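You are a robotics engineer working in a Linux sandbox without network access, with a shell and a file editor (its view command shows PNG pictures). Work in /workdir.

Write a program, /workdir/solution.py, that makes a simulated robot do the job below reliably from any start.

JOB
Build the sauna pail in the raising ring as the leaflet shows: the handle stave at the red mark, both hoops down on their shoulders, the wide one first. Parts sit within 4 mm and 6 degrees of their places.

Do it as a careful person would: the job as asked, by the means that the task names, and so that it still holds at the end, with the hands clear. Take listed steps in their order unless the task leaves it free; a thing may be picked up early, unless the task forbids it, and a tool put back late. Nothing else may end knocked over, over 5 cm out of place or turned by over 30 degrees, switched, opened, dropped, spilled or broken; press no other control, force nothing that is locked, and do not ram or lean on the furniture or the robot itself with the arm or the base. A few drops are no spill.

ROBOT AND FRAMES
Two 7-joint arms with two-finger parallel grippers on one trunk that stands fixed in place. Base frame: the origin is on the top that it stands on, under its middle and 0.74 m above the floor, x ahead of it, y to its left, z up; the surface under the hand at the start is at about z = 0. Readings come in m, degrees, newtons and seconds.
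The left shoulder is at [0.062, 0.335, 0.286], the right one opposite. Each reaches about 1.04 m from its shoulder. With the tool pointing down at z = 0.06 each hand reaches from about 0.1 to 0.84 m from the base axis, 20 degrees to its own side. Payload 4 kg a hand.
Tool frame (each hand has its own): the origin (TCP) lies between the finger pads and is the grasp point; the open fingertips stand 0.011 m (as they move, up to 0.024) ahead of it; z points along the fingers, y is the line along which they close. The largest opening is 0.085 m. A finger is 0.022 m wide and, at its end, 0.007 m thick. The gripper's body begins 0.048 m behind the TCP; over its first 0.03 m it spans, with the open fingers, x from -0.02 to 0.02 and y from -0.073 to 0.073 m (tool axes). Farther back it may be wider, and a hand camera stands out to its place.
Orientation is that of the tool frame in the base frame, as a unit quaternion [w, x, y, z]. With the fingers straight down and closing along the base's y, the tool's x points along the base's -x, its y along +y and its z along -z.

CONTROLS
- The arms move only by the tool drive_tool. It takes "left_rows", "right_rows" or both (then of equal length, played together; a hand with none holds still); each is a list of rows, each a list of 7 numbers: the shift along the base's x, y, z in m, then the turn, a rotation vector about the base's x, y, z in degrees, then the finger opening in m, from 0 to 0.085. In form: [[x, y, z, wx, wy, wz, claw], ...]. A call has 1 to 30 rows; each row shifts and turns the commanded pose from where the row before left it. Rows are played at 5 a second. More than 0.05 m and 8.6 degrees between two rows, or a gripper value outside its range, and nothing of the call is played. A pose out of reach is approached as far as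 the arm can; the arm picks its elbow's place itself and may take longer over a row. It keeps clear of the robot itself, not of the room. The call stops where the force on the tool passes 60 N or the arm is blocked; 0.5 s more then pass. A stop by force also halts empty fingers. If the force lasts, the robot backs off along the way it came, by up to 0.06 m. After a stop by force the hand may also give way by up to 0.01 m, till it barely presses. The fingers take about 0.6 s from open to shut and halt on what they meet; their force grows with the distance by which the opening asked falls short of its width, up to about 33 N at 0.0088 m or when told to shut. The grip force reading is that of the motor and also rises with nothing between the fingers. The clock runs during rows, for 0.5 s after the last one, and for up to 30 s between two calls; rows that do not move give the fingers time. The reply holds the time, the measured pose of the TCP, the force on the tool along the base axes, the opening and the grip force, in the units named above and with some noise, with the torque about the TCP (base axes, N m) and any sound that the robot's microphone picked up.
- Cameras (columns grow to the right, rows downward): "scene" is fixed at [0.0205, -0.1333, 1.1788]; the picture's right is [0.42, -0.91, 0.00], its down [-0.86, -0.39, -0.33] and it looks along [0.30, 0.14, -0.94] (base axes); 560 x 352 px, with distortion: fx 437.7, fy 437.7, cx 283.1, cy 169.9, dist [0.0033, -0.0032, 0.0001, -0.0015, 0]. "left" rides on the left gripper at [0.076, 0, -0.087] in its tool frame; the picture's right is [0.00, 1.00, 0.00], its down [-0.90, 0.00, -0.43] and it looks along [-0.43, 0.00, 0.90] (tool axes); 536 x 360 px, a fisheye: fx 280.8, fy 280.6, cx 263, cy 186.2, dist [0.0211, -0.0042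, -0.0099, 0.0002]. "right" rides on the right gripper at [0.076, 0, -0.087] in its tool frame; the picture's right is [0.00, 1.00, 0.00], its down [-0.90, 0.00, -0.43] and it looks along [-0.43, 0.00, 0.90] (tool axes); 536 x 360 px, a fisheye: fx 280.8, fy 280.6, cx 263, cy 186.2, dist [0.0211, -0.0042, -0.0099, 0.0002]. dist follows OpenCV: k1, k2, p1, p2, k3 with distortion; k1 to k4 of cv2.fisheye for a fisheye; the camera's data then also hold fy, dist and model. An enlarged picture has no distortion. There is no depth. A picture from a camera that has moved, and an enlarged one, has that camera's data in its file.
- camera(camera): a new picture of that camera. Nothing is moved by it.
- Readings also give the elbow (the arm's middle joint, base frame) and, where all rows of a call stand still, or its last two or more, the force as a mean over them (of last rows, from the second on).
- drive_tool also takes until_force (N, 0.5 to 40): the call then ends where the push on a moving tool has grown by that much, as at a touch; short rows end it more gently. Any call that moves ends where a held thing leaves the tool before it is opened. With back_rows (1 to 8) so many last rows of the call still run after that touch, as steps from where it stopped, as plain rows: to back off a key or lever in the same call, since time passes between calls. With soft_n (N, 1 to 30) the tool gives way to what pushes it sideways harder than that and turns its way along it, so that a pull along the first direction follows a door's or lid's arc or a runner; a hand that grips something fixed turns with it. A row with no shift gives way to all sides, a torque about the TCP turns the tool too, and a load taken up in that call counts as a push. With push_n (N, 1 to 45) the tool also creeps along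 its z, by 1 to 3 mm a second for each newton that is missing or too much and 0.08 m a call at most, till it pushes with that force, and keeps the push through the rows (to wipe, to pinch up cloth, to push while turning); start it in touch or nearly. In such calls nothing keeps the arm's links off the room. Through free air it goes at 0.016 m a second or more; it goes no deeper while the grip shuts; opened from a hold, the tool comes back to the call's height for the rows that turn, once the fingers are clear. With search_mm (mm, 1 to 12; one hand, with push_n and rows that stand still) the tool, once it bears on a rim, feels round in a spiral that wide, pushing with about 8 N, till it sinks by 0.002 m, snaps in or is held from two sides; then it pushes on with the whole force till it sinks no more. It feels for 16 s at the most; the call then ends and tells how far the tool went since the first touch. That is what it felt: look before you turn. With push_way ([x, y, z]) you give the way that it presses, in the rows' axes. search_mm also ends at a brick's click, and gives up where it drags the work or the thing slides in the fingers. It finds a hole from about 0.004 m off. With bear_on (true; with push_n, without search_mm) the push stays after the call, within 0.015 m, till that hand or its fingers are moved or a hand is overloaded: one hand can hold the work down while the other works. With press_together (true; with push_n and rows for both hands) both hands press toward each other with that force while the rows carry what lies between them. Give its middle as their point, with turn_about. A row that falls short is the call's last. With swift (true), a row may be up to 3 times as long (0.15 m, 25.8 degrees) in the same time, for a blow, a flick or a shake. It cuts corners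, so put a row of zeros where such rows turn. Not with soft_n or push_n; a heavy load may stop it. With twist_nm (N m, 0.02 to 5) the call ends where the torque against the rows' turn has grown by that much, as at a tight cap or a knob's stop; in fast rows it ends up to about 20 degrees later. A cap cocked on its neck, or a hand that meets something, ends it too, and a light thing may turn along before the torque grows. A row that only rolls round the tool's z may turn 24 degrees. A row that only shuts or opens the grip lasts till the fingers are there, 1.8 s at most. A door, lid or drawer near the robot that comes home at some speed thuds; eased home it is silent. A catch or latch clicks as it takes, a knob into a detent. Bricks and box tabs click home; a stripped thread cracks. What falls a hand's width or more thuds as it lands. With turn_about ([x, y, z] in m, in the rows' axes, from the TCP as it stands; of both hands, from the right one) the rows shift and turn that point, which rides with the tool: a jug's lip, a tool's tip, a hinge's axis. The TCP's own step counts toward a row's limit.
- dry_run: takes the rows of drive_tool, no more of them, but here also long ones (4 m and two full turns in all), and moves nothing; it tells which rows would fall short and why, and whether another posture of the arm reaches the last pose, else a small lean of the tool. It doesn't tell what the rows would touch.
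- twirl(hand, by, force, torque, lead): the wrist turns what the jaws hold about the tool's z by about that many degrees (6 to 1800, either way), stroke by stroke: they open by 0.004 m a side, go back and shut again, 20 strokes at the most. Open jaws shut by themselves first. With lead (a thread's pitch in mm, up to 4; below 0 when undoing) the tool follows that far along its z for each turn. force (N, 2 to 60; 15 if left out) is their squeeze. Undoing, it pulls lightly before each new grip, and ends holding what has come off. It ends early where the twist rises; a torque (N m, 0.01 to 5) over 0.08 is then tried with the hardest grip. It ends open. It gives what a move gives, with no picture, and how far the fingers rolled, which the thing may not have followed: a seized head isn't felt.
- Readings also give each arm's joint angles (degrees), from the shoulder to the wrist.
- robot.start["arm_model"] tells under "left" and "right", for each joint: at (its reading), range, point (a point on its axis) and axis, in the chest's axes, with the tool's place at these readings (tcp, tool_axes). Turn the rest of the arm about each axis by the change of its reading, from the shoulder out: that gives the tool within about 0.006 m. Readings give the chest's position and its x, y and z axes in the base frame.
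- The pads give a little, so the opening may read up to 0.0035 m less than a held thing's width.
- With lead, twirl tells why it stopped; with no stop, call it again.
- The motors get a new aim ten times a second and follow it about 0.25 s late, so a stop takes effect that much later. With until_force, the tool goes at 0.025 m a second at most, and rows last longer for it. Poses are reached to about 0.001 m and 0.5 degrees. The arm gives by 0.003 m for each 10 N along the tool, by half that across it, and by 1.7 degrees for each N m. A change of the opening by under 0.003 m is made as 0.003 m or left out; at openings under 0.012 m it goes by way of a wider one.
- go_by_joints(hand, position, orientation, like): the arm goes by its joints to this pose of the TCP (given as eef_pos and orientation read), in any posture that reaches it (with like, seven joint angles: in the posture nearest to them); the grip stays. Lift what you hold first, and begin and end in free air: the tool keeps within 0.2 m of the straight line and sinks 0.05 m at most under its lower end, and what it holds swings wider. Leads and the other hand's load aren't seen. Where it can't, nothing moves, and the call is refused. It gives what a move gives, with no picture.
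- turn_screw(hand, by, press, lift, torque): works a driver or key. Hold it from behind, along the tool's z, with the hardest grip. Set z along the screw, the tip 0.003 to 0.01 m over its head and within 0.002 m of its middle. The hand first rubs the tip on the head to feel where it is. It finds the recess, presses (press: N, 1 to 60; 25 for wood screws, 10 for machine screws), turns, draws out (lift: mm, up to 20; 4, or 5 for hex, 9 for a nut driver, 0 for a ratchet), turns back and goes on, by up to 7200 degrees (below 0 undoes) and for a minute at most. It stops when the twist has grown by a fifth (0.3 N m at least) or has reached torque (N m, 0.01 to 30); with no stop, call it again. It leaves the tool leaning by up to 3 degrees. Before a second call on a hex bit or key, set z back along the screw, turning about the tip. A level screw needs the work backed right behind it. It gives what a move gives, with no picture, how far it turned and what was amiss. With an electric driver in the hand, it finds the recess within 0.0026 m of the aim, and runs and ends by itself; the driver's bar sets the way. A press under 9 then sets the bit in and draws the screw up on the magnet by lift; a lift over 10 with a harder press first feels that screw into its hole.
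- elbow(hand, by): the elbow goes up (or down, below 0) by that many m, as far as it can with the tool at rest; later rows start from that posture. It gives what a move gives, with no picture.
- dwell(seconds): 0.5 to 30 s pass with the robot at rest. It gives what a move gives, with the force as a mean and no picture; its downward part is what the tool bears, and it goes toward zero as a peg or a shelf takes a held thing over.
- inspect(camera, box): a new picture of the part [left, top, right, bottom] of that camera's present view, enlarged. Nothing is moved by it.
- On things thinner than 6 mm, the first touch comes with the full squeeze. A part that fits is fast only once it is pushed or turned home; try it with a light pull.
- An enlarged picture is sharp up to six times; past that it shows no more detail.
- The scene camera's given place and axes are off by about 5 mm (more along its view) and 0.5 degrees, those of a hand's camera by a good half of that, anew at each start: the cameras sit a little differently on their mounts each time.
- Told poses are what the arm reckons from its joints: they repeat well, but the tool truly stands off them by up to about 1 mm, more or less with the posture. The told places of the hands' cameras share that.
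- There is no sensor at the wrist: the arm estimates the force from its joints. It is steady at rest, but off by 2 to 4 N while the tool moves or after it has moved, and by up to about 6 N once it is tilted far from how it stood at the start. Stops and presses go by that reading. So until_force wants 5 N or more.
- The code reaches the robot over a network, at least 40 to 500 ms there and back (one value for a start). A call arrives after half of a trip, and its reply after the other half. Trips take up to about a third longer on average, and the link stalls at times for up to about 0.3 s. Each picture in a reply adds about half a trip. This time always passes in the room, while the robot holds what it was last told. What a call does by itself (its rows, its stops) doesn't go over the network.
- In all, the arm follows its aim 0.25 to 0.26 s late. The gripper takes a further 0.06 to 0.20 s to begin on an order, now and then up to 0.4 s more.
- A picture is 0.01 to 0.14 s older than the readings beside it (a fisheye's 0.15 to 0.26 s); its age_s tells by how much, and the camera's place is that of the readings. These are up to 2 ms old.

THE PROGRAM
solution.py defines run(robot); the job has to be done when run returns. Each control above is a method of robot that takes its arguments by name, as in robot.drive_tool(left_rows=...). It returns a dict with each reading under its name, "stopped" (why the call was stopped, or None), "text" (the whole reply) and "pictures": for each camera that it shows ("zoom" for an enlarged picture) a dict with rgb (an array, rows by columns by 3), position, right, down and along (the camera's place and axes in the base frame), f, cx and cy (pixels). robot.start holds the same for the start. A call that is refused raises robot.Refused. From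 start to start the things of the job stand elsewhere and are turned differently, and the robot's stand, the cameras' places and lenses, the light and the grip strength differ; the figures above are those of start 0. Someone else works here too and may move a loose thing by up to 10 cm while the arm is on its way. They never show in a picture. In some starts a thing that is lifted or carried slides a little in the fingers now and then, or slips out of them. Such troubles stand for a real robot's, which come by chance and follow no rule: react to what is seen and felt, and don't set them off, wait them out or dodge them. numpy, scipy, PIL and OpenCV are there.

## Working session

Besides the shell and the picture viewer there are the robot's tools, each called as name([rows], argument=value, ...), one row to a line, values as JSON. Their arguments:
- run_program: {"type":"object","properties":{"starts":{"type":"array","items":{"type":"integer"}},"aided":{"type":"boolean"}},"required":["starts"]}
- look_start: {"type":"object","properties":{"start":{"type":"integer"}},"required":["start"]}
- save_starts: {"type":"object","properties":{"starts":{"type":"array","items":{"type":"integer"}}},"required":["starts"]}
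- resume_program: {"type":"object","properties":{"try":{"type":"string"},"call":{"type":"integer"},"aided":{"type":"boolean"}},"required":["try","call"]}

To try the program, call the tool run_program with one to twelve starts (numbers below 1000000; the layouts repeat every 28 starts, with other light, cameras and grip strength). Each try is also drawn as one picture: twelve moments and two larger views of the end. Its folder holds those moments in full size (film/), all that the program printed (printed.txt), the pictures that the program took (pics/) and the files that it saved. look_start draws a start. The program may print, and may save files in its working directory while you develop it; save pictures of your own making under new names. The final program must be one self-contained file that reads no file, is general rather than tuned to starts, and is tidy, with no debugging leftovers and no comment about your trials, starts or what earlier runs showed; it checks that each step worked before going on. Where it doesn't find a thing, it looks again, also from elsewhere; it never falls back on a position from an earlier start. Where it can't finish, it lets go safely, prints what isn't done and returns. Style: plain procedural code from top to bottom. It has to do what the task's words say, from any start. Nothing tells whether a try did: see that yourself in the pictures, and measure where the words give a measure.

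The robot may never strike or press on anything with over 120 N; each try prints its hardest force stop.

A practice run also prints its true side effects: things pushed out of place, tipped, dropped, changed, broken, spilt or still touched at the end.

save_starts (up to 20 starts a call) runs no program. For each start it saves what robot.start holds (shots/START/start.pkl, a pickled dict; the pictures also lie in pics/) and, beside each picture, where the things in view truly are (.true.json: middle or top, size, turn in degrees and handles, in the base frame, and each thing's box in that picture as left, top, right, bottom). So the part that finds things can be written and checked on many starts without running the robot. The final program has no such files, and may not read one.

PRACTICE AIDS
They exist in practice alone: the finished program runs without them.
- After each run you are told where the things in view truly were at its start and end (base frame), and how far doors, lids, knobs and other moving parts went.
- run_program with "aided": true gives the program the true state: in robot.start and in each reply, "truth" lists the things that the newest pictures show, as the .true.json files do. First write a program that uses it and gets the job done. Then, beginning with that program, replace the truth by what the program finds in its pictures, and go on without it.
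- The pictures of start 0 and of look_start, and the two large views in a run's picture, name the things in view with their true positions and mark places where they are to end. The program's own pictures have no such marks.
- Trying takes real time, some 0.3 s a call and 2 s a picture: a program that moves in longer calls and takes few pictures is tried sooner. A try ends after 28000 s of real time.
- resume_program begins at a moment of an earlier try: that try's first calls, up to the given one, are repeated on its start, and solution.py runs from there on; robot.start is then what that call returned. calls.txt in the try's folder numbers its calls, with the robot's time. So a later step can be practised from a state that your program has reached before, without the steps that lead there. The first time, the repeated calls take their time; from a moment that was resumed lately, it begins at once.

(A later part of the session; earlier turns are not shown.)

View /workdir/tmp/a.png

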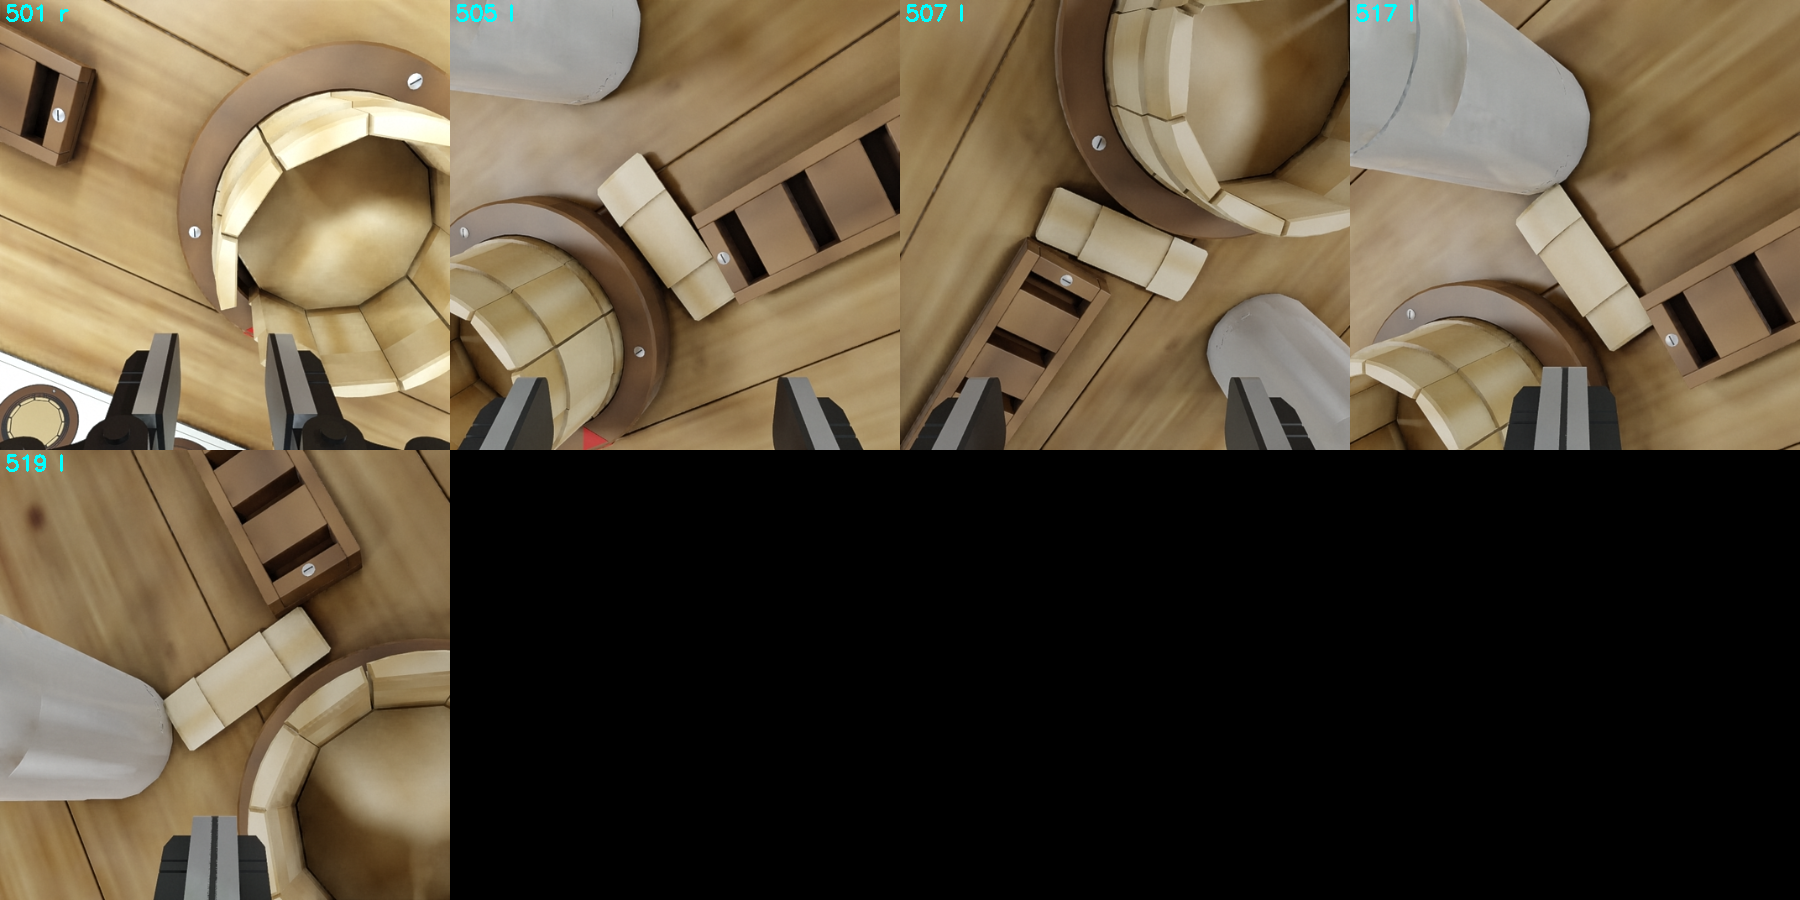

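```bash
cd /workdir && wc -l src/* && cat src/00_head*
```

```text
   127 src/00_head.py
    94 src/10_arms.py
   148 src/20_collide.py
   174 src/30_move.py
   168 src/40_pictures.py
   107 src/50_ring.py
   160 src/60_shapes.py
   301 src/65_spot.py
   236 src/70_take.py
   292 src/75_seat.py
   164 src/80_hoops.py
    95 src/90_run.py
  2066 total
"""Builds the sauna pail in the raising ring.

The hand cameras find the ring, the staves and the hoops. A standing stave is taken by its top;
a lying one is lifted by its edges and passed to the other hand. The staves go into the groove
one after another, starting with the handle stave at the red mark; then the hoops are put on.
All lengths are in metres, and poses are 4 x 4 matrices in the base frame.
"""
import time
from types import SimpleNamespace

import cv2
import numpy as np
from scipy import ndimage
from scipy.optimize import least_squares
from scipy.spatial import ConvexHull
from scipy.spatial.transform import Rotation

HANDS = ("left", "right")
OTHER = {"left": "right", "right": "left"}
SIDE = {"left": 1, "right": -1}
OPEN = 0.085
PATIENCE = 16               # rounds in a row that may pass without one more part in place
EMPTY = 0.0015              # shut fingers that read less than this hold nothing

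STAVES = 11
SECTOR = 360.0 / STAVES
LEAN = 4.0                  # of a stave's inner face towards the pail's axis, degrees
HALF_LENGTH = 0.0575        # from a stave's origin to its foot
STAVE_RADIUS = 0.0668       # from the pail's axis to a stave's origin
GROOVE_FLOOR = 0.012
PAIL_TOP = GROOVE_FLOOR + 2 * HALF_LENGTH
SHOULDERS = (0.030, 0.084)  # above a stave's foot
RING_TOP = 0.032
RING_OUTER = 0.101
RACK_FLOOR = 0.008
RACK_TOP = 0.026
HOOP_WALL = 0.0018
RAIL_TOP = 0.28

S = SimpleNamespace()       # the robot's latest readings and what is known of the table


class Setback(Exception):
    """A step did not work out."""


class NoWay(Setback):
    """An arm cannot get to where it is wanted."""


# ---------------------------------------------------------------- poses

def unit(v):
    v = np.asarray(v, float)
    return v / np.maximum(np.linalg.norm(v, axis=-1, keepdims=True), 1e-12)


def combinations(*choices):
    """Every combination of the choices, as one row for each of them."""
    return np.array(np.meshgrid(*choices, indexing="ij"), float).reshape(len(choices), -1)


def pose(rotation, position):
    rotation, position = np.asarray(rotation, float), np.asarray(position, float)
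    T = np.zeros(np.broadcast_shapes(rotation.shape[:-2], position.shape[:-1]) + (4, 4))
    T[..., :3, :3], T[..., :3, 3], T[..., 3, 3] = rotation, position, 1.0
    return T


def shift(x=0.0, y=0.0, z=0.0):
    return pose(np.eye(3), np.stack(np.broadcast_arrays(x, y, z), -1))


def turn(axis, degrees):
    """The turn about the axis "x", "y" or "z"; degrees may be an array."""
    angle = np.radians(degrees)
    i, j = {"x": (1, 2), "y": (2, 0), "z": (0, 1)}[axis]
    T = np.tile(np.eye(4), np.shape(angle) + (1, 1))
    T[..., i, i] = T[..., j, j] = np.cos(angle)
    T[..., j, i], T[..., i, j] = np.sin(angle), -np.sin(angle)
    return T


def nudge(six):
    """The pose for a shift and a rotation vector in radians."""
    return pose(Rotation.from_rotvec(six[..., 3:]).as_matrix(), six[..., :3])


def inverse(T):
    back = np.swapaxes(T[..., :3, :3], -1, -2)
    return pose(back, -(back @ T[..., :3, 3:])[..., 0])


def placed(T, points):
    return np.asarray(points) @ np.swapaxes(T[..., :3, :3], -1, -2) + (
        T[..., None, :3, 3] if np.ndim(points) > 1 else T[..., :3, 3])


def facing(z, x, position):
    """The pose with this z axis and its x axis as near to x as can be."""
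    z = unit(z)
    y = unit(np.cross(z, x))
    return pose(np.stack([np.cross(y, z), y, z], -1), position)


def heading(T):
    """Where a pose's x axis points, in degrees about the vertical."""
    return np.degrees(np.arctan2(T[..., 1, 0], T[..., 0, 0]))


def difference(start, goal):
    """Shift and rotation vector (radians) from one pose to another, along the base's axes."""
    spin = goal[..., :3, :3] @ np.swapaxes(start[..., :3, :3], -1, -2)
    return np.concatenate([goal[..., :3, 3] - start[..., :3, 3],
                           Rotation.from_matrix(spin).as_rotvec()], -1)


def apart(a, b):
    """Distance and angle in degrees between two poses."""
    d = difference(a, b)
    return np.linalg.norm(d[..., :3], axis=-1), np.degrees(np.linalg.norm(d[..., 3:], axis=-1))


SEATED = shift(STAVE_RADIUS, 0, HALF_LENGTH) @ turn("y", -LEAN)
TURNED_OVER = np.array([np.eye(4), turn("z", 180), turn("x", 180), turn("y", 180)])
```

```bash
cd /workdir && cat src/10_arms* src/20_collide*
```

```text
# ---------------------------------------------------------------- the arms' kinematics

def arm_model(hand):
    """The arm's joints and tool as they stand with all readings at zero."""
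    told = S.robot.start["arm_model"][hand]
    points = np.array(told["point"] + [told["tcp"]]) + S.robot.start["chest position"]
    axes = np.array(told["axis"] + told["tool_axes"])
    for j, angle in enumerate(np.radians(told["at"])):
        back = Rotation.from_rotvec(-angle * unit(axes[j]))
        points[j + 1:] = back.apply(points[j + 1:] - points[j]) + points[j]
        axes[j + 1:] = back.apply(axes[j + 1:])
    axes = np.round(axes)
    return SimpleNamespace(points=points[:7], axes=axes[:7], signs=axes[:7].sum(1),
                           tool=pose(axes[7:].T, points[7]), limits=np.array(told["range"]))


def links(hand, joints):
    """For postures (n, 7): how each link is displaced from the zero posture (n, 7, 4, 4)."""
    arm = S.arms[hand]
    frames, T = [], np.eye(4)
    for j in range(7):
        step = turn("zy"[j % 2], arm.signs[j] * joints[:, j])
        step[:, :3, 3] = arm.points[j] - step[:, :3, :3] @ arm.points[j]
        T = T @ step
        frames.append(T)
    return np.stack(frames, 1)


def tool_poses(hand, joints):
    return links(hand, joints)[:, 6] @ S.arms[hand].tool


def joint_room(hand, joints):
    """Degrees from the nearest joint limit."""
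    limits = S.arms[hand].limits
    return np.minimum(joints - limits[:, 0], limits[:, 1] - joints).min(-1)


def settle(hand, joints, goals):
    """The postures nearest to these that reach the goals, and whether they do."""
    arm = S.arms[hand]
    for _ in range(7):
        frames = links(hand, joints)
        tool = frames[:, 6] @ arm.tool
        error = difference(tool, goals) * [1, 1, 1, 0.3, 0.3, 0.3]
        axes = (frames[..., :3, :3] @ arm.axes[..., None])[..., 0]
        points = (frames[..., :3, :3] @ arm.points[..., None])[..., 0] + frames[..., :3, 3]
        rates = np.concatenate([np.cross(axes, tool[:, None, :3, 3] - points), 0.3 * axes], -1)
        normal = np.swapaxes(rates, 1, 2) @ rates + 1e-4 * np.eye(6)
        step = (rates @ np.linalg.solve(normal, error[..., None]))[..., 0]
        joints = joints + np.clip(np.degrees(step), -20, 20)
    return joints, np.linalg.norm(error, axis=1) < 0.0005


def euler_pair(R):
    """Both z-y-z angle sets of rotations, in degrees, along a new last but one axis."""
    first = np.degrees(np.stack([np.arctan2(R[..., 1, 2], R[..., 0, 2]),
                                 np.arccos(np.clip(R[..., 2, 2], -1, 1)),
                                 np.arctan2(R[..., 2, 1], -R[..., 2, 0])], -1))
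    second = (first * [1, -1, 1] + [360, 180, 360]) % 360 - 180
    return np.stack([first, second], -2)


def postures(hand, goals):
    """Rough postures for tool poses (n, 4, 4): the goal's index, the joints and a strain."""
    arm = S.arms[hand]
    shoulder = np.r_[arm.points[0, :2], arm.points[1, 2]]
    upper, fore = arm.points[3, 2] - arm.points[1, 2], arm.points[5, 2] - arm.points[3, 2]
    line = goals[:, :3, 3] - (arm.tool[2, 3] - arm.points[5, 2]) * goals[:, :3, 2] - shoulder
    span = np.linalg.norm(line, axis=1)
    bend = np.degrees(np.arccos(np.clip((span**2 - upper**2 - fore**2) / (2 * upper * fore), -1, 1)))
    index = np.flatnonzero((bend > 14) & (bend < arm.limits[3, 1] - 2))
    swivel = np.arange(-180.0, 180.0, 15.0)
    index, swivel = np.repeat(index, len(swivel)), np.tile(swivel, len(index))
    lift = np.degrees(np.arccos((upper**2 + span[index]**2 - fore**2) / (2 * upper * span[index])))
    upper_arm = facing(line[index], [0, 0, -1], [0, 0, 0]) @ turn("z", swivel) @ turn("y", -lift)
    keep = upper_arm[:, 2, 2] > -0.1
    index, upper_arm = index[keep], upper_arm[keep]
    wrist = inverse(upper_arm @ turn("y", bend[index])) @ goals[index] @ inverse(arm.tool)
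    joints = np.zeros((len(index), 2, 2, 7))
    joints[..., :3] = euler_pair(upper_arm)[:, :, None]
    joints[..., 3] = bend[index, None, None]
    joints[..., 4:] = euler_pair(wrist)[:, None]
    joints, index = joints.reshape(-1, 7) * arm.signs, np.repeat(index, 4)
    room = joint_room(hand, joints)
    strain = (1.5 * (1 - np.repeat(upper_arm[:, 2, 2], 4)) + np.maximum(0, 22 - room) / 12
              + np.maximum(0, 15 - np.abs(joints[:, 5])) / 15 + 0.4 * (joints[:, 1] < 0))
    return index[room > 2], joints[room > 2], strain[room > 2]


def effort(start, joints):
    return np.linalg.norm((joints - start) * [1.3, 1.3, 1, 1, 0.7, 0.7, 0.5], axis=-1) / 150


# ---------------------------------------------------------------- clearances
# The robot is a set of balls (x, y, z, radius), the room a set of boxes (pose, half sizes).

FOOT_BALLS = 7


def finger_reach(opening):
    """How far the fingertips stand ahead of the TCP."""
    return 0.024 - 0.0572 + np.sqrt(0.0572**2 - (opening / 2 - 0.0056)**2)


def hand_balls(opening):
    """The gripper with its camera, in the tool frame."""
    y, tip = opening / 2, finger_reach(opening)
    finger = [(x, y + 0.0035, tip - back, 0.0036) for x in (-0.0075, 0, 0.0075) for back in (0.0036, 0.01)]
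    finger += [(x, y + 0.007, tip - back, 0.007) for x in (-0.0045, 0.0045) for back in (0.014, 0.024, 0.034)]
    finger += [(0, y + 0.022, tip - 0.052, 0.014), (0, y / 2 + 0.043, tip / 2 - 0.066, 0.015),
               (0, 0.056, -0.083, 0.016), (0, y / 2 + 0.014, tip / 2 - 0.072, 0.02),
               (0, 0.03, -0.095, 0.022), (0.06, 0.025, -0.166, 0.029)]
    body = [(0, 0, -0.115, 0.04), (0, 0, -0.15, 0.042), (-0.04, 0, -0.099, 0.021),
            (-0.04, 0, -0.119, 0.021), (0.083, 0, -0.103, 0.025), (0.053, 0, -0.113, 0.013)]
    return np.vstack([finger, np.array(finger) * [1, -1, 1, 1], body])


def arm_balls(hand, frames):
    """The arm from its foot to its wrist (n, 24, 4); the first FOOT_BALLS stay where they are."""
    arm = S.arms[hand]
    height = arm.points[:, 2]
    parts = [(0, z, 0.05) for z in (0.03, 0.07, 0.11, 0.15, 0.19, 0.23)] + [(1, height[1], 0.062)]
    parts += [(1, height[1] + z, 0.052) for z in (0.07, 0.13, 0.19)]
    parts += [(2, height[1] + z, 0.052) for z in (0.25, 0.305, 0.36)] + [(2, height[3], 0.062)]
    parts += [(3, height[3] + z, 0.05) for z in (0.06, 0.11, 0.16)]
    parts += [(4, height[3] + z, 0.044) for z in (0.21, 0.26)] + [(4, height[5], 0.052)]
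    parts += [(5, height[5] + z, 0.043) for z in (0.04, 0.075, 0.105, 0.135)]
    link, z, radius = np.array(parts).T
    points = np.c_[np.tile(arm.points[0, :2], (len(z), 1)), z, np.ones(len(z))]
    centres = (frames[:, link.astype(int)] @ points[..., None])[..., 0]
    centres[..., 3] = radius
    return centres


def mast_balls():
    up = np.arange(0.03, 1.0, 0.04)
    rod = np.c_[-0.2 * np.maximum(up - 0.11, 0), 0 * up, up, np.where(up < 0.12, 0.05, 0.03)]
    return np.vstack([rod, [(0.06, 0, 0.11, 0.035), (-0.13, 0, 0.92, 0.1)]])


def moved_balls(T, balls):
    centres = placed(T, balls[:, :3])
    return np.concatenate([centres, np.broadcast_to(balls[:, 3:], centres.shape[:-1] + (1,))], -1)


def box_gap(balls, boxes):
    """The least distance of each set of balls (n, m, 4) from the boxes."""
    gap = np.full(len(balls), 1.0)
    centres = balls[..., :3].reshape(-1, 3)
    low, high = centres.min(0) - 0.11, centres.max(0) + 0.11
    for T, half in boxes:
        extent = np.abs(T[:3, :3]) @ half
        if np.all(T[:3, 3] + extent > low) and np.all(T[:3, 3] - extent < high):
            out = np.abs((centres - T[:3, 3]) @ T[:3, :3]) - half
            deepest = np.maximum(np.maximum(out[:, 0], out[:, 1]), out[:, 2])
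            np.maximum(out, 0, out=out)
            distance = np.sqrt(np.einsum("ij,ij->i", out, out)) + np.minimum(deepest, 0)
            gap = np.minimum(gap, (distance.reshape(len(balls), -1) - balls[..., 3]).min(1))
    return gap


def table_gap(balls):
    return (balls[..., 2] - balls[..., 3]).min(-1)


def ball_gap(a, b):
    """The least distance between sets of balls (n, m, 4) and (n or none, k, 4)."""
    squared = ((a[..., :3]**2).sum(-1)[..., None] + (b[..., :3]**2).sum(-1)[..., None, :]
               - 2 * a[..., :3] @ np.swapaxes(b[..., :3], -1, -2))
    return (np.sqrt(np.maximum(squared, 0)) - a[..., 3:] - b[..., None, :, 3]).min((-1, -2))


def whole_arm(hand, joints, tool_balls):
    """Balls of the arm and of the tool for postures (n, 7)."""
    frames = links(hand, joints)
    return arm_balls(hand, frames), moved_balls(frames[:, 6] @ S.arms[hand].tool, tool_balls)


def arm_at(hand, joints, tool_balls):
    """Balls of an arm and its tool in one posture, with a margin for the other arm to keep."""
    balls = np.concatenate(whole_arm(hand, joints[None], tool_balls), 1)[0]
    balls[:, 3] += np.where(np.arange(len(balls)) < FOOT_BALLS, -0.006, 0.01)
    return balls


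def standing_arm(hand):
    return arm_at(hand, S.joints[hand], carried_balls(hand))


def arm_gap(hand, joints, tool_balls, boxes, other, tool_margin=0.0):
    """Clearance of postures from the boxes, the table, the mast, the arm itself and other balls.

    The tool counts as tool_margin farther from the boxes and the table than it is."""
    arm, tool = whole_arm(hand, joints, tool_balls)
    above_foot = arm[:, FOOT_BALLS:]
    moving = np.concatenate([above_foot, tool], 1)
    return np.min([box_gap(above_foot, boxes), table_gap(above_foot),
                   box_gap(tool, boxes) + tool_margin, table_gap(tool) + tool_margin,
                   ball_gap(moving, np.vstack([mast_balls(), other])),
                   ball_gap(moving[:, 12:], arm[:, :FOOT_BALLS + 4])], 0)


def carried_balls(hand):
    """The gripper and what it holds, in the tool frame, with room for a hoop to droop."""
    balls, part = hand_balls(S.width[hand]), S.held[hand]
    if part is None:
        return balls
    droops = [0, 0.02, 0.04] if any(part is hoop for hoop in S.hoops) else [0]
    return np.vstack([balls, *moved_balls(part.grip @ shift(z=-np.array(droops)), part.shape.balls)])


def railings():
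    """The railings, their post and the next bench, which bound the work place round the ring."""
    return [(S.ring @ shift(x, y), np.array(half)) for x, y, half in (
        (0, 0.8, (1, 0.195, RAIL_TOP)), (0.63, 0, (0.2, 1, RAIL_TOP)), (0.57, 0.72, (0.12, 0.12, 2)),
        (0, -0.97, (1, 0.2, RAIL_TOP)))]


def obstacles():
    """What an arm must pass over on its way: a layer as high as a stave, and all that is higher."""
    if not S.leaflet:
        return [(shift(0.5), np.array([1.0, 1.5, RAIL_TOP - 0.01]))]
    handle = [stave for stave in S.loose + S.seated if stave.shape is S.handle]
    return [(shift(0.5), np.array([1.0, 1.5, PAIL_TOP]))] + railings() + S.leaflet + boxes_of(handle)


def not_staves():
    """Boxes in which no loose stave can be: the leaflet, the pail and the arms' feet."""
    feet = [(shift(*arm.points[0, :2], 0.15), np.array([0.045, 0.045, 0.15])) for arm in S.arms.values()]
    return S.leaflet + boxes_of(S.seated) + feet


def clutter(*ignored):
    """Boxes of all that is on and round the table, but for the ignored parts."""
    ring = [(S.ring @ turn("z", angle), np.array([RING_OUTER - 0.001, 0.021, RING_TOP]))
            for angle in np.arange(0, 180, 22.5)]
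    parts = [part for part in S.loose + S.seated + S.hoops + list(S.racks.values())
             if part.pose is not None and not any(part is one for one in (*ignored, *S.held.values()))]
    return ring + railings() + S.leaflet + boxes_of(parts)
```

```bash
cd /workdir && cat src/30_move* src/40_pictures*
```

```text
# ---------------------------------------------------------------- moving

def zero_shift(hand, readings):
    """How the errors in the joints' zeros displace the tool from its told pose."""
    true, told = tool_poses(hand, np.array([readings + S.zeros[hand], readings]))
    return true @ inverse(told)


def note(reply):
    """Keeps the readings of a reply; returns why the call was stopped, if it was."""
    S.reply = reply
    for hand in HANDS:
        w, x, y, z = reply[hand + "_orientation"]
        readings = np.array(reply[hand + "_joint angles"], float)
        S.joints[hand] = readings + S.zeros[hand]
        S.tool[hand] = zero_shift(hand, readings) @ pose(Rotation.from_quat([x, y, z, w]).as_matrix(),
                                                         reply[hand + "_eef_pos"])
        S.width[hand] = reply[hand + "_grip_width"]
    return reply["stopped"]


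def drive(hand, goal, step=0.02, **options):
    """Moves the tool along a straight line; returns why it was stopped, if it was."""
    way = difference(S.tool[hand], goal)
    way[3:] = np.degrees(way[3:])
    count = int(max(np.linalg.norm(way[:3]) / step, np.linalg.norm(way[3:]) / (250 * step))) + 1
    for done in range(0, count, 30):
        rows = [(way / count).tolist() + [S.claw[hand]]] * min(30, count - done)
        stopped = note(S.robot.drive_tool(**{hand + "_rows": rows}, **options))
        if stopped:
            return stopped
    distance, angle = apart(S.tool[hand], goal)
    return "out of reach" if "out of reach" in S.reply["text"] and (distance > 0.002 or angle > 2) else None


def set_fingers(hand, opening):
    S.claw[hand] = float(opening)
    note(S.robot.drive_tool(**{hand + "_rows": [[0.0] * 6 + [S.claw[hand]]] * 2}))


def strays(track, ends):
    """How far tool poses leave the straight line between two others, or tilt more than both."""
    span = ends[1, :3, 3] - ends[0, :3, 3]
    offsets = track[:, :3, 3] - ends[0, :3, 3]
    shares = np.clip(offsets @ span / (span @ span + 1e-9), 0, 1)
    return max(np.linalg.norm(offsets - shares[:, None] * span, axis=1).max(),
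               track[:, 2, 2].max() - ends[:, 2, 2].max())


def random_via(hand, start, goal, attempt):
    """A posture somewhere between two others; mostly one with the tool a little over its straight way."""
    share, limits = S.random.random(), S.arms[hand].limits
    via = start + share * (goal - start) + S.random.normal(0, 6 + attempt / 4, 7)
    if attempt % 5 < 4 - attempt // 100:
        first, last, rough = tool_poses(hand, np.array([start, goal, via]))
        between = first + share * (last - first)
        offset = S.random.normal(0, 0.015 + 0.0007 * attempt, 3)
        wanted = facing(between[:3, 2], rough[:3, 0], between[:3, 3] + [*offset[:2], abs(offset[2])])
        via = settle(hand, via[None], wanted[None])[0][0]
    return np.clip(via, limits[:, 0] + 6, limits[:, 1] - 6)


def joint_path(hand, goal, roundabout):
    """Postures from the present one to the goal, with free straight lines between them.

    A load is kept low, upright and near the straight way, as far as that can be done."""
    start, balls = S.joints[hand], carried_balls(hand)
    boxes, other = obstacles(), standing_arm(OTHER[hand])
    ends = tool_poses(hand, np.array([start, goal]))
    end_gaps = arm_gap(hand, np.array([start, goal]), balls, boxes, other, -0.01)

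    def free(a, b, attempt):
        line = np.linspace(a, b, int(np.abs(b - a).max() / 2.5) + 3)
        if roundabout and a is start and b is goal:
            return False
        if S.held[hand] is not None and strays(tool_poses(hand, line), ends) > 0.05 + 0.0015 * attempt:
            return False
        wanted = np.minimum(0.012, np.minimum(end_gaps[0] - 0.003 + 0.15 * effort(start, line),
                                              end_gaps[1] - 0.003 + 0.15 * effort(goal, line)))
        return all((arm_gap(hand, line[i::4], balls, boxes, other, -0.01) > wanted[i::4]).all()
                   for i in range(min(4, len(line))))

    if free(start, goal, 0):
        return [goal]
    routes = [[start]], [[goal]]
    for attempt in range(400):
        side, via = attempt % 2, random_via(hand, start, goal, attempt)
        near, far = (min(routes[k], key=lambda route: effort(route[-1], via)) for k in (side, 1 - side))
        if free(near[-1], via, attempt):
            routes[side].append(near + [via])
            if free(via, far[-1], attempt):
                path, short = (near + [via] + far[::-1])[::1 - 2 * side], []
                while len(path) > 1:
                    reach = next(k for k in range(len(path) - 1, 0, -1) if k == 1 or free(path[0], path[k], attempt))
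                    path = path[reach:]
                    short.append(path[0])
                return short
    raise NoWay(f"no free way for the {hand} arm")


def swing(hand, goal, splits=2):
    """Goes straight to a posture, in halves if need be; returns whether the robot took the way."""
    line = tool_poses(hand, np.linspace(S.joints[hand], goal, 13) - S.zeros[hand])
    track, halfway = line[:, :3, 3], (S.joints[hand] + goal) / 2
    stray = np.linalg.norm(track - np.linspace(track[0], track[-1], 13), axis=1).max()
    if stray > 0.12 or track[:, 2].min() < min(track[0, 2], track[-1, 2]) - 0.03:
        return swing(hand, halfway, splits) and swing(hand, goal, splits)
    x, y, z, w = Rotation.from_matrix(line[-1, :3, :3]).as_quat().tolist()
    try:
        reply = S.robot.go_by_joints(hand=hand, position=track[-1].tolist(),
                                     orientation=[w, x, y, z], like=(goal - S.zeros[hand]).tolist())
    except S.robot.Refused:
        return splits > 0 and swing(hand, halfway, splits - 1) and swing(hand, goal, splits - 1)
    stopped = note(reply)
    if stopped:
        raise Setback(f"the {hand} arm was stopped: {stopped}")
    return True


def travel(hand, goal):
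    """Takes an arm to a posture by a free way, and by another one if the robot refuses that."""
    for attempt in range(5):
        if np.abs(goal - S.joints[hand]).max() < 1.0:
            return
        if all(swing(hand, posture) for posture in joint_path(hand, goal, attempt > 0)):
            return
    raise NoWay(f"the {hand} arm refuses every way")


def choose(hand, sequences, costs, balls, boxes, other, tool_margin=0.0, start=None):
    """Picks from sequences of tool poses (n, k, 4, 4) a cheap one that the arm can follow freely.

    Returns its index, its postures (k, 7) and its whole cost, or None."""
    if not len(sequences):
        return None
    index, joints, strain = postures(hand, sequences[:, -1])
    total = np.asarray(costs)[index] + strain + effort(S.joints[hand] if start is None else start, joints)
    order = np.argsort(total)[:1500]
    for first in range(0, len(order), 100):
        batch = order[first:first + 100]
        posture, good, track = joints[batch], np.ones(len(batch), bool), []
        for k in reversed(range(sequences.shape[1])):
            posture, reached = settle(hand, posture, sequences[index[batch], k])
            good &= reached & (joint_room(hand, posture) > 3)
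            if good.any():
                good[good] = arm_gap(hand, posture[good], balls, boxes, other, tool_margin) > 0.015
            track.insert(0, posture)
        if good.any():
            best = np.argmax(good)
            return index[batch[best]], np.array(track)[:, best], total[batch[best]]
    return None


def park(hand):
    """Takes an arm up and out to its own side, leaning away from the middle of the table."""
    if hand not in S.parked:
        poses = shift(0.34, 0.54 * SIDE[hand], 0.45) @ turn("z", np.arange(0.0, 360.0, 30.0)) @ turn("y", 180)
        middle = np.vstack([mast_balls(), [(0.2, 0.15 * SIDE[hand], 0.6, 0.27)]])
        S.parked[hand] = choose(hand, poses[:, None], np.zeros(12), hand_balls(OPEN), [], middle)[1][0]
    if np.abs(S.joints[hand] - S.parked[hand]).max() > 10:
        travel(hand, S.parked[hand])


def parked_arm(hand):
    return arm_at(hand, S.parked[hand], hand_balls(OPEN))


def feel_to(hand, goal, force=15):
    """Moves the tool gently to where nothing should be in its way."""
    stopped = drive(hand, goal, 0.005, until_force=force)
    if stopped:
        raise Setback(f"the {hand} hand met something on its way: {stopped}")


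# ---------------------------------------------------------------- pictures

def camera_pose(raw):
    return facing(raw["along"], raw["right"], raw["position"])


def project(pic, points):
    """Pixel columns and rows of points in the base frame."""
    seen = (points - pic.eye[:3, 3]) @ pic.eye[:3, :3]
    return seen[..., :2] / np.maximum(seen[..., 2:], 1e-3) * pic.f + pic.centre


def sample(image, pixels):
    """The image's values at pixels (..., 2), zero outside of it."""
    flat = pixels.reshape(-1, 2).astype(np.float32)
    padded = np.vstack([flat, np.zeros((-len(flat) % 512, 2), np.float32)]).reshape(-1, 512, 2)
    values = cv2.remap(image, padded, None, cv2.INTER_LINEAR).reshape((-1,) + image.shape[2:])
    return values[:len(flat)].reshape(pixels.shape[:-1] + image.shape[2:])


def in_view(pic, points):
    """Whether points lie inside of the picture and are not behind the robot."""
    pixels = np.clip(project(pic, points), 0, np.array(pic.robot.shape[::-1]) - 1).astype(int)
    return pic.robot[pixels[..., 1], pixels[..., 0]] > np.linalg.norm(points - pic.eye[:3, 3], axis=-1)


def true_eye(pic):
    return zero_shift(pic.hand, pic.readings) @ pic.told @ S.mount_error[pic.hand]


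def develop(hand, raw, readings, balls):
    """A picture with its camera, its colours levelled, and how far off the robot is in each pixel."""
    rgb = cv2.GaussianBlur(raw["rgb"].astype(np.float32), (0, 0), 0.8)
    pic = SimpleNamespace(hand=hand, told=camera_pose(raw), readings=readings, f=raw["f"],
                          centre=np.array([raw["cx"], raw["cy"]]), rgb=rgb / np.percentile(rgb, 80),
                          robot=np.full(rgb.shape[:2], 9.0, np.float32))
    pic.eye = true_eye(pic)
    seen = placed(inverse(pic.eye), balls[:, :3])
    for k in np.argsort(-np.linalg.norm(seen, axis=1)):
        radius, distance = 1.1 * balls[k, 3] + 0.001, np.linalg.norm(seen[k])
        if seen[k, 2] > 1.2 * radius:
            angles = np.arange(0.0, 360.0, 30.0)
            rim = placed(facing(seen[k], [1, 0, 0], seen[k]) @ turn("z", angles), [1.03 * radius, 0, 0])
            outline = project(pic, placed(pic.eye, rim))
            cv2.fillConvexPoly(pic.robot, np.clip(outline, -9000, 9000).astype(np.int32), float(distance))
    pic.robot[:4] = pic.robot[-4:] = pic.robot[:, :4] = pic.robot[:, -4:] = 0.0
    return pic


def snap(hand, target, radius):
    """An enlarged picture of what lies within a radius of the target."""
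    whole = S.robot.start["pictures"][hand]
    seen = placed(inverse(S.tool[hand] @ S.mount[hand]), target)
    off_axis = np.arctan2(np.linalg.norm(seen[:2]), seen[2])
    middle = np.array([whole["cx"], whole["cy"]]) + whole["f"] * off_axis * unit(seen[:2])
    size = np.array(whole["rgb"].shape[1::-1])
    half = min(whole["f"] * np.arctan(radius / np.linalg.norm(seen)), size[1] / 2)
    middle = np.clip(middle, half, size - half)
    time.sleep(0.3)
    reply = S.robot.inspect(camera=hand, box=np.r_[middle - half, middle + half].astype(int).tolist())
    balls = [mast_balls()]
    for side in HANDS:
        balls += [part[0] for part in whole_arm(side, S.joints[side][None], hand_balls(S.width[side]))]
    return develop(hand, reply["pictures"]["zoom"], S.joints[hand] - S.zeros[hand], np.vstack(balls))


def viewpoints(hand, target, directions, distance):
    """Tool poses (n, 12, 4, 4) that show the target clear of the fingers, from each direction."""
    directions = unit(directions)
    eyes = facing(-directions, [1, 0.01, 0], target + directions * np.reshape(distance, (-1, 1)))
    return eyes[:, None] @ turn("z", np.arange(0.0, 360.0, 30.0)) @ turn("x", -8) @ inverse(S.mount[hand])


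def upward(tilt, side):
    """Directions that lean from the vertical by tilt towards a side, in degrees."""
    tilt, side = np.broadcast_arrays(tilt, side)
    return (turn("z", side.ravel()) @ turn("y", tilt.ravel()))[:, :3, 2]


def near_to(directions, way):
    """A cost for directions within 35 degrees of this way."""
    return np.maximum(0, 35 - np.degrees(np.arccos(np.minimum(1, directions @ unit(way))))) / 5


def look(hand, target, directions, distance, radius, costs=0.0):
    """Moves a camera to see the target from the cheapest of the directions; None if it cannot.

    The other arm is left room to go down."""
    poses = viewpoints(hand, target, directions, distance)
    costs = np.ravel(costs) + np.zeros(len(poses))
    other = standing_arm(OTHER[hand])
    other = np.vstack([other + [0, 0, 0, 0.015]] + [other[FOOT_BALLS + 8:] + [0, 0, -z, 0.015] for z in (0.07, 0.14)])
    for _ in range(3):
        best = choose(hand, poses.reshape(-1, 1, 4, 4), np.repeat(costs, poses.shape[1]), carried_balls(hand),
                      obstacles(), other, -0.01)
        if best is None:
            break
        try:
            travel(hand, best[1][0])
            return snap(hand, target, radius)
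        except NoWay:
            costs = costs + near_to(directions, directions[best[0] // poses.shape[1]])
    return None


def plan_view(pic, height, low, high, cell):
    """The picture as laid onto a level plane (x by y by colour), and where it shows that plane."""
    x, y = np.meshgrid(np.arange(low[0], high[0], cell), np.arange(low[1], high[1], cell), indexing="ij")
    points = np.stack([x, y, np.full_like(x, height)], -1)
    return sample(pic.rgb, project(pic, points)), in_view(pic, points)


def find_edges(pic, points, tangents, outward, mix, reach):
    """Seeks, across each point's edge and within reach of it, the steepest fall in colour.

    Where a point's mix of colour channels is all zero, any change of colour counts.
    Returns the pixels found, the edges' normals in the picture and the edges' strengths."""
    pixels = project(pic, points)
    along = unit(project(pic, points + 1e-4 * tangents) - pixels)
    normal = along[:, ::-1] * [1, -1]
    normal *= np.where(((project(pic, points + 1e-4 * outward) - pixels) * normal).sum(1) < 0, -1, 1)[:, None]
    span = max(1.5, reach * pic.f / np.linalg.norm(points.mean(0) - pic.eye[:3, 3]))
    steps = np.arange(-np.ceil(span) - 1.5, np.ceil(span) + 1.6, 0.5)
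    line = pixels[:, None] + steps[:, None] * normal[:, None]
    colours = sum(sample(pic.rgb, line + k * along[:, None]) for k in (-1.5, 0, 1.5)) / 3
    fall, steps = colours[:, :-4] - colours[:, 4:], steps[2:-2]
    strength = np.where(mix.any(1)[:, None], (fall * mix[:, None]).sum(-1), np.sqrt((fall**2).mean(-1)))
    peak = (strength[:, 1:-1] >= strength[:, :-2]) & (strength[:, 1:-1] > strength[:, 2:])
    merit = peak * np.sqrt(np.maximum(strength[:, 1:-1], 0)) * np.exp(-0.5 * (steps[1:-1] / span)**2)
    rows, k = np.arange(len(points)), merit.argmax(1) + 1
    before, at, after = strength[rows, k - 1], strength[rows, k], strength[rows, k + 1]
    offset = steps[k] + 0.25 * np.clip((after - before) / np.maximum(2 * at - before - after, 1e-6), -1, 1)
    return pixels + offset[:, None] * normal, normal, at * (merit.max(1) > 0) * in_view(pic, points)


def misfit(pic, points, found):
    """How far, in metres, the points lie off the edges that were found for them."""
    pixels, normal, _ = found
    distance = np.linalg.norm(points - pic.eye[:3, 3], axis=-1)
    return ((project(pic, points) - pixels) * normal).sum(-1) * distance / pic.f


def behind(eye, points, boxes):
    """Whether boxes hide the points from the eye."""
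    hidden = np.zeros(len(points), bool)
    for T, half in boxes:
        origin = (eye - T[:3, 3]) @ T[:3, :3]
        ray = (points - eye) @ T[:3, :3] + 1e-12
        enter, leave = (-np.sign(ray) * half - origin) / ray, (np.sign(ray) * half - origin) / ray
        hidden |= (enter.max(1) < np.minimum(leave.min(1), 0.995)) & (leave.min(1) > 0)
    return hidden


def polygon_edges(corners, spacing, mix):
    """Points, tangents, outward directions and colour mix along a level anticlockwise polygon."""
    rows = []
    for a, b in zip(corners, np.roll(corners, -1, 0)):
        count = int(np.linalg.norm(b - a) / spacing) + 1
        tangent = unit(b - a)
        rows += [[a + (b - a) * (k + 0.5) / count, tangent, np.cross(tangent, [0, 0, 1]), mix]
                 for k in range(count)]
    return np.array(rows, float)


def circle(radius, z, count, start=0.0):
    return placed(turn("z", start + np.arange(count) * 360.0 / count), [radius, 0, z])
```

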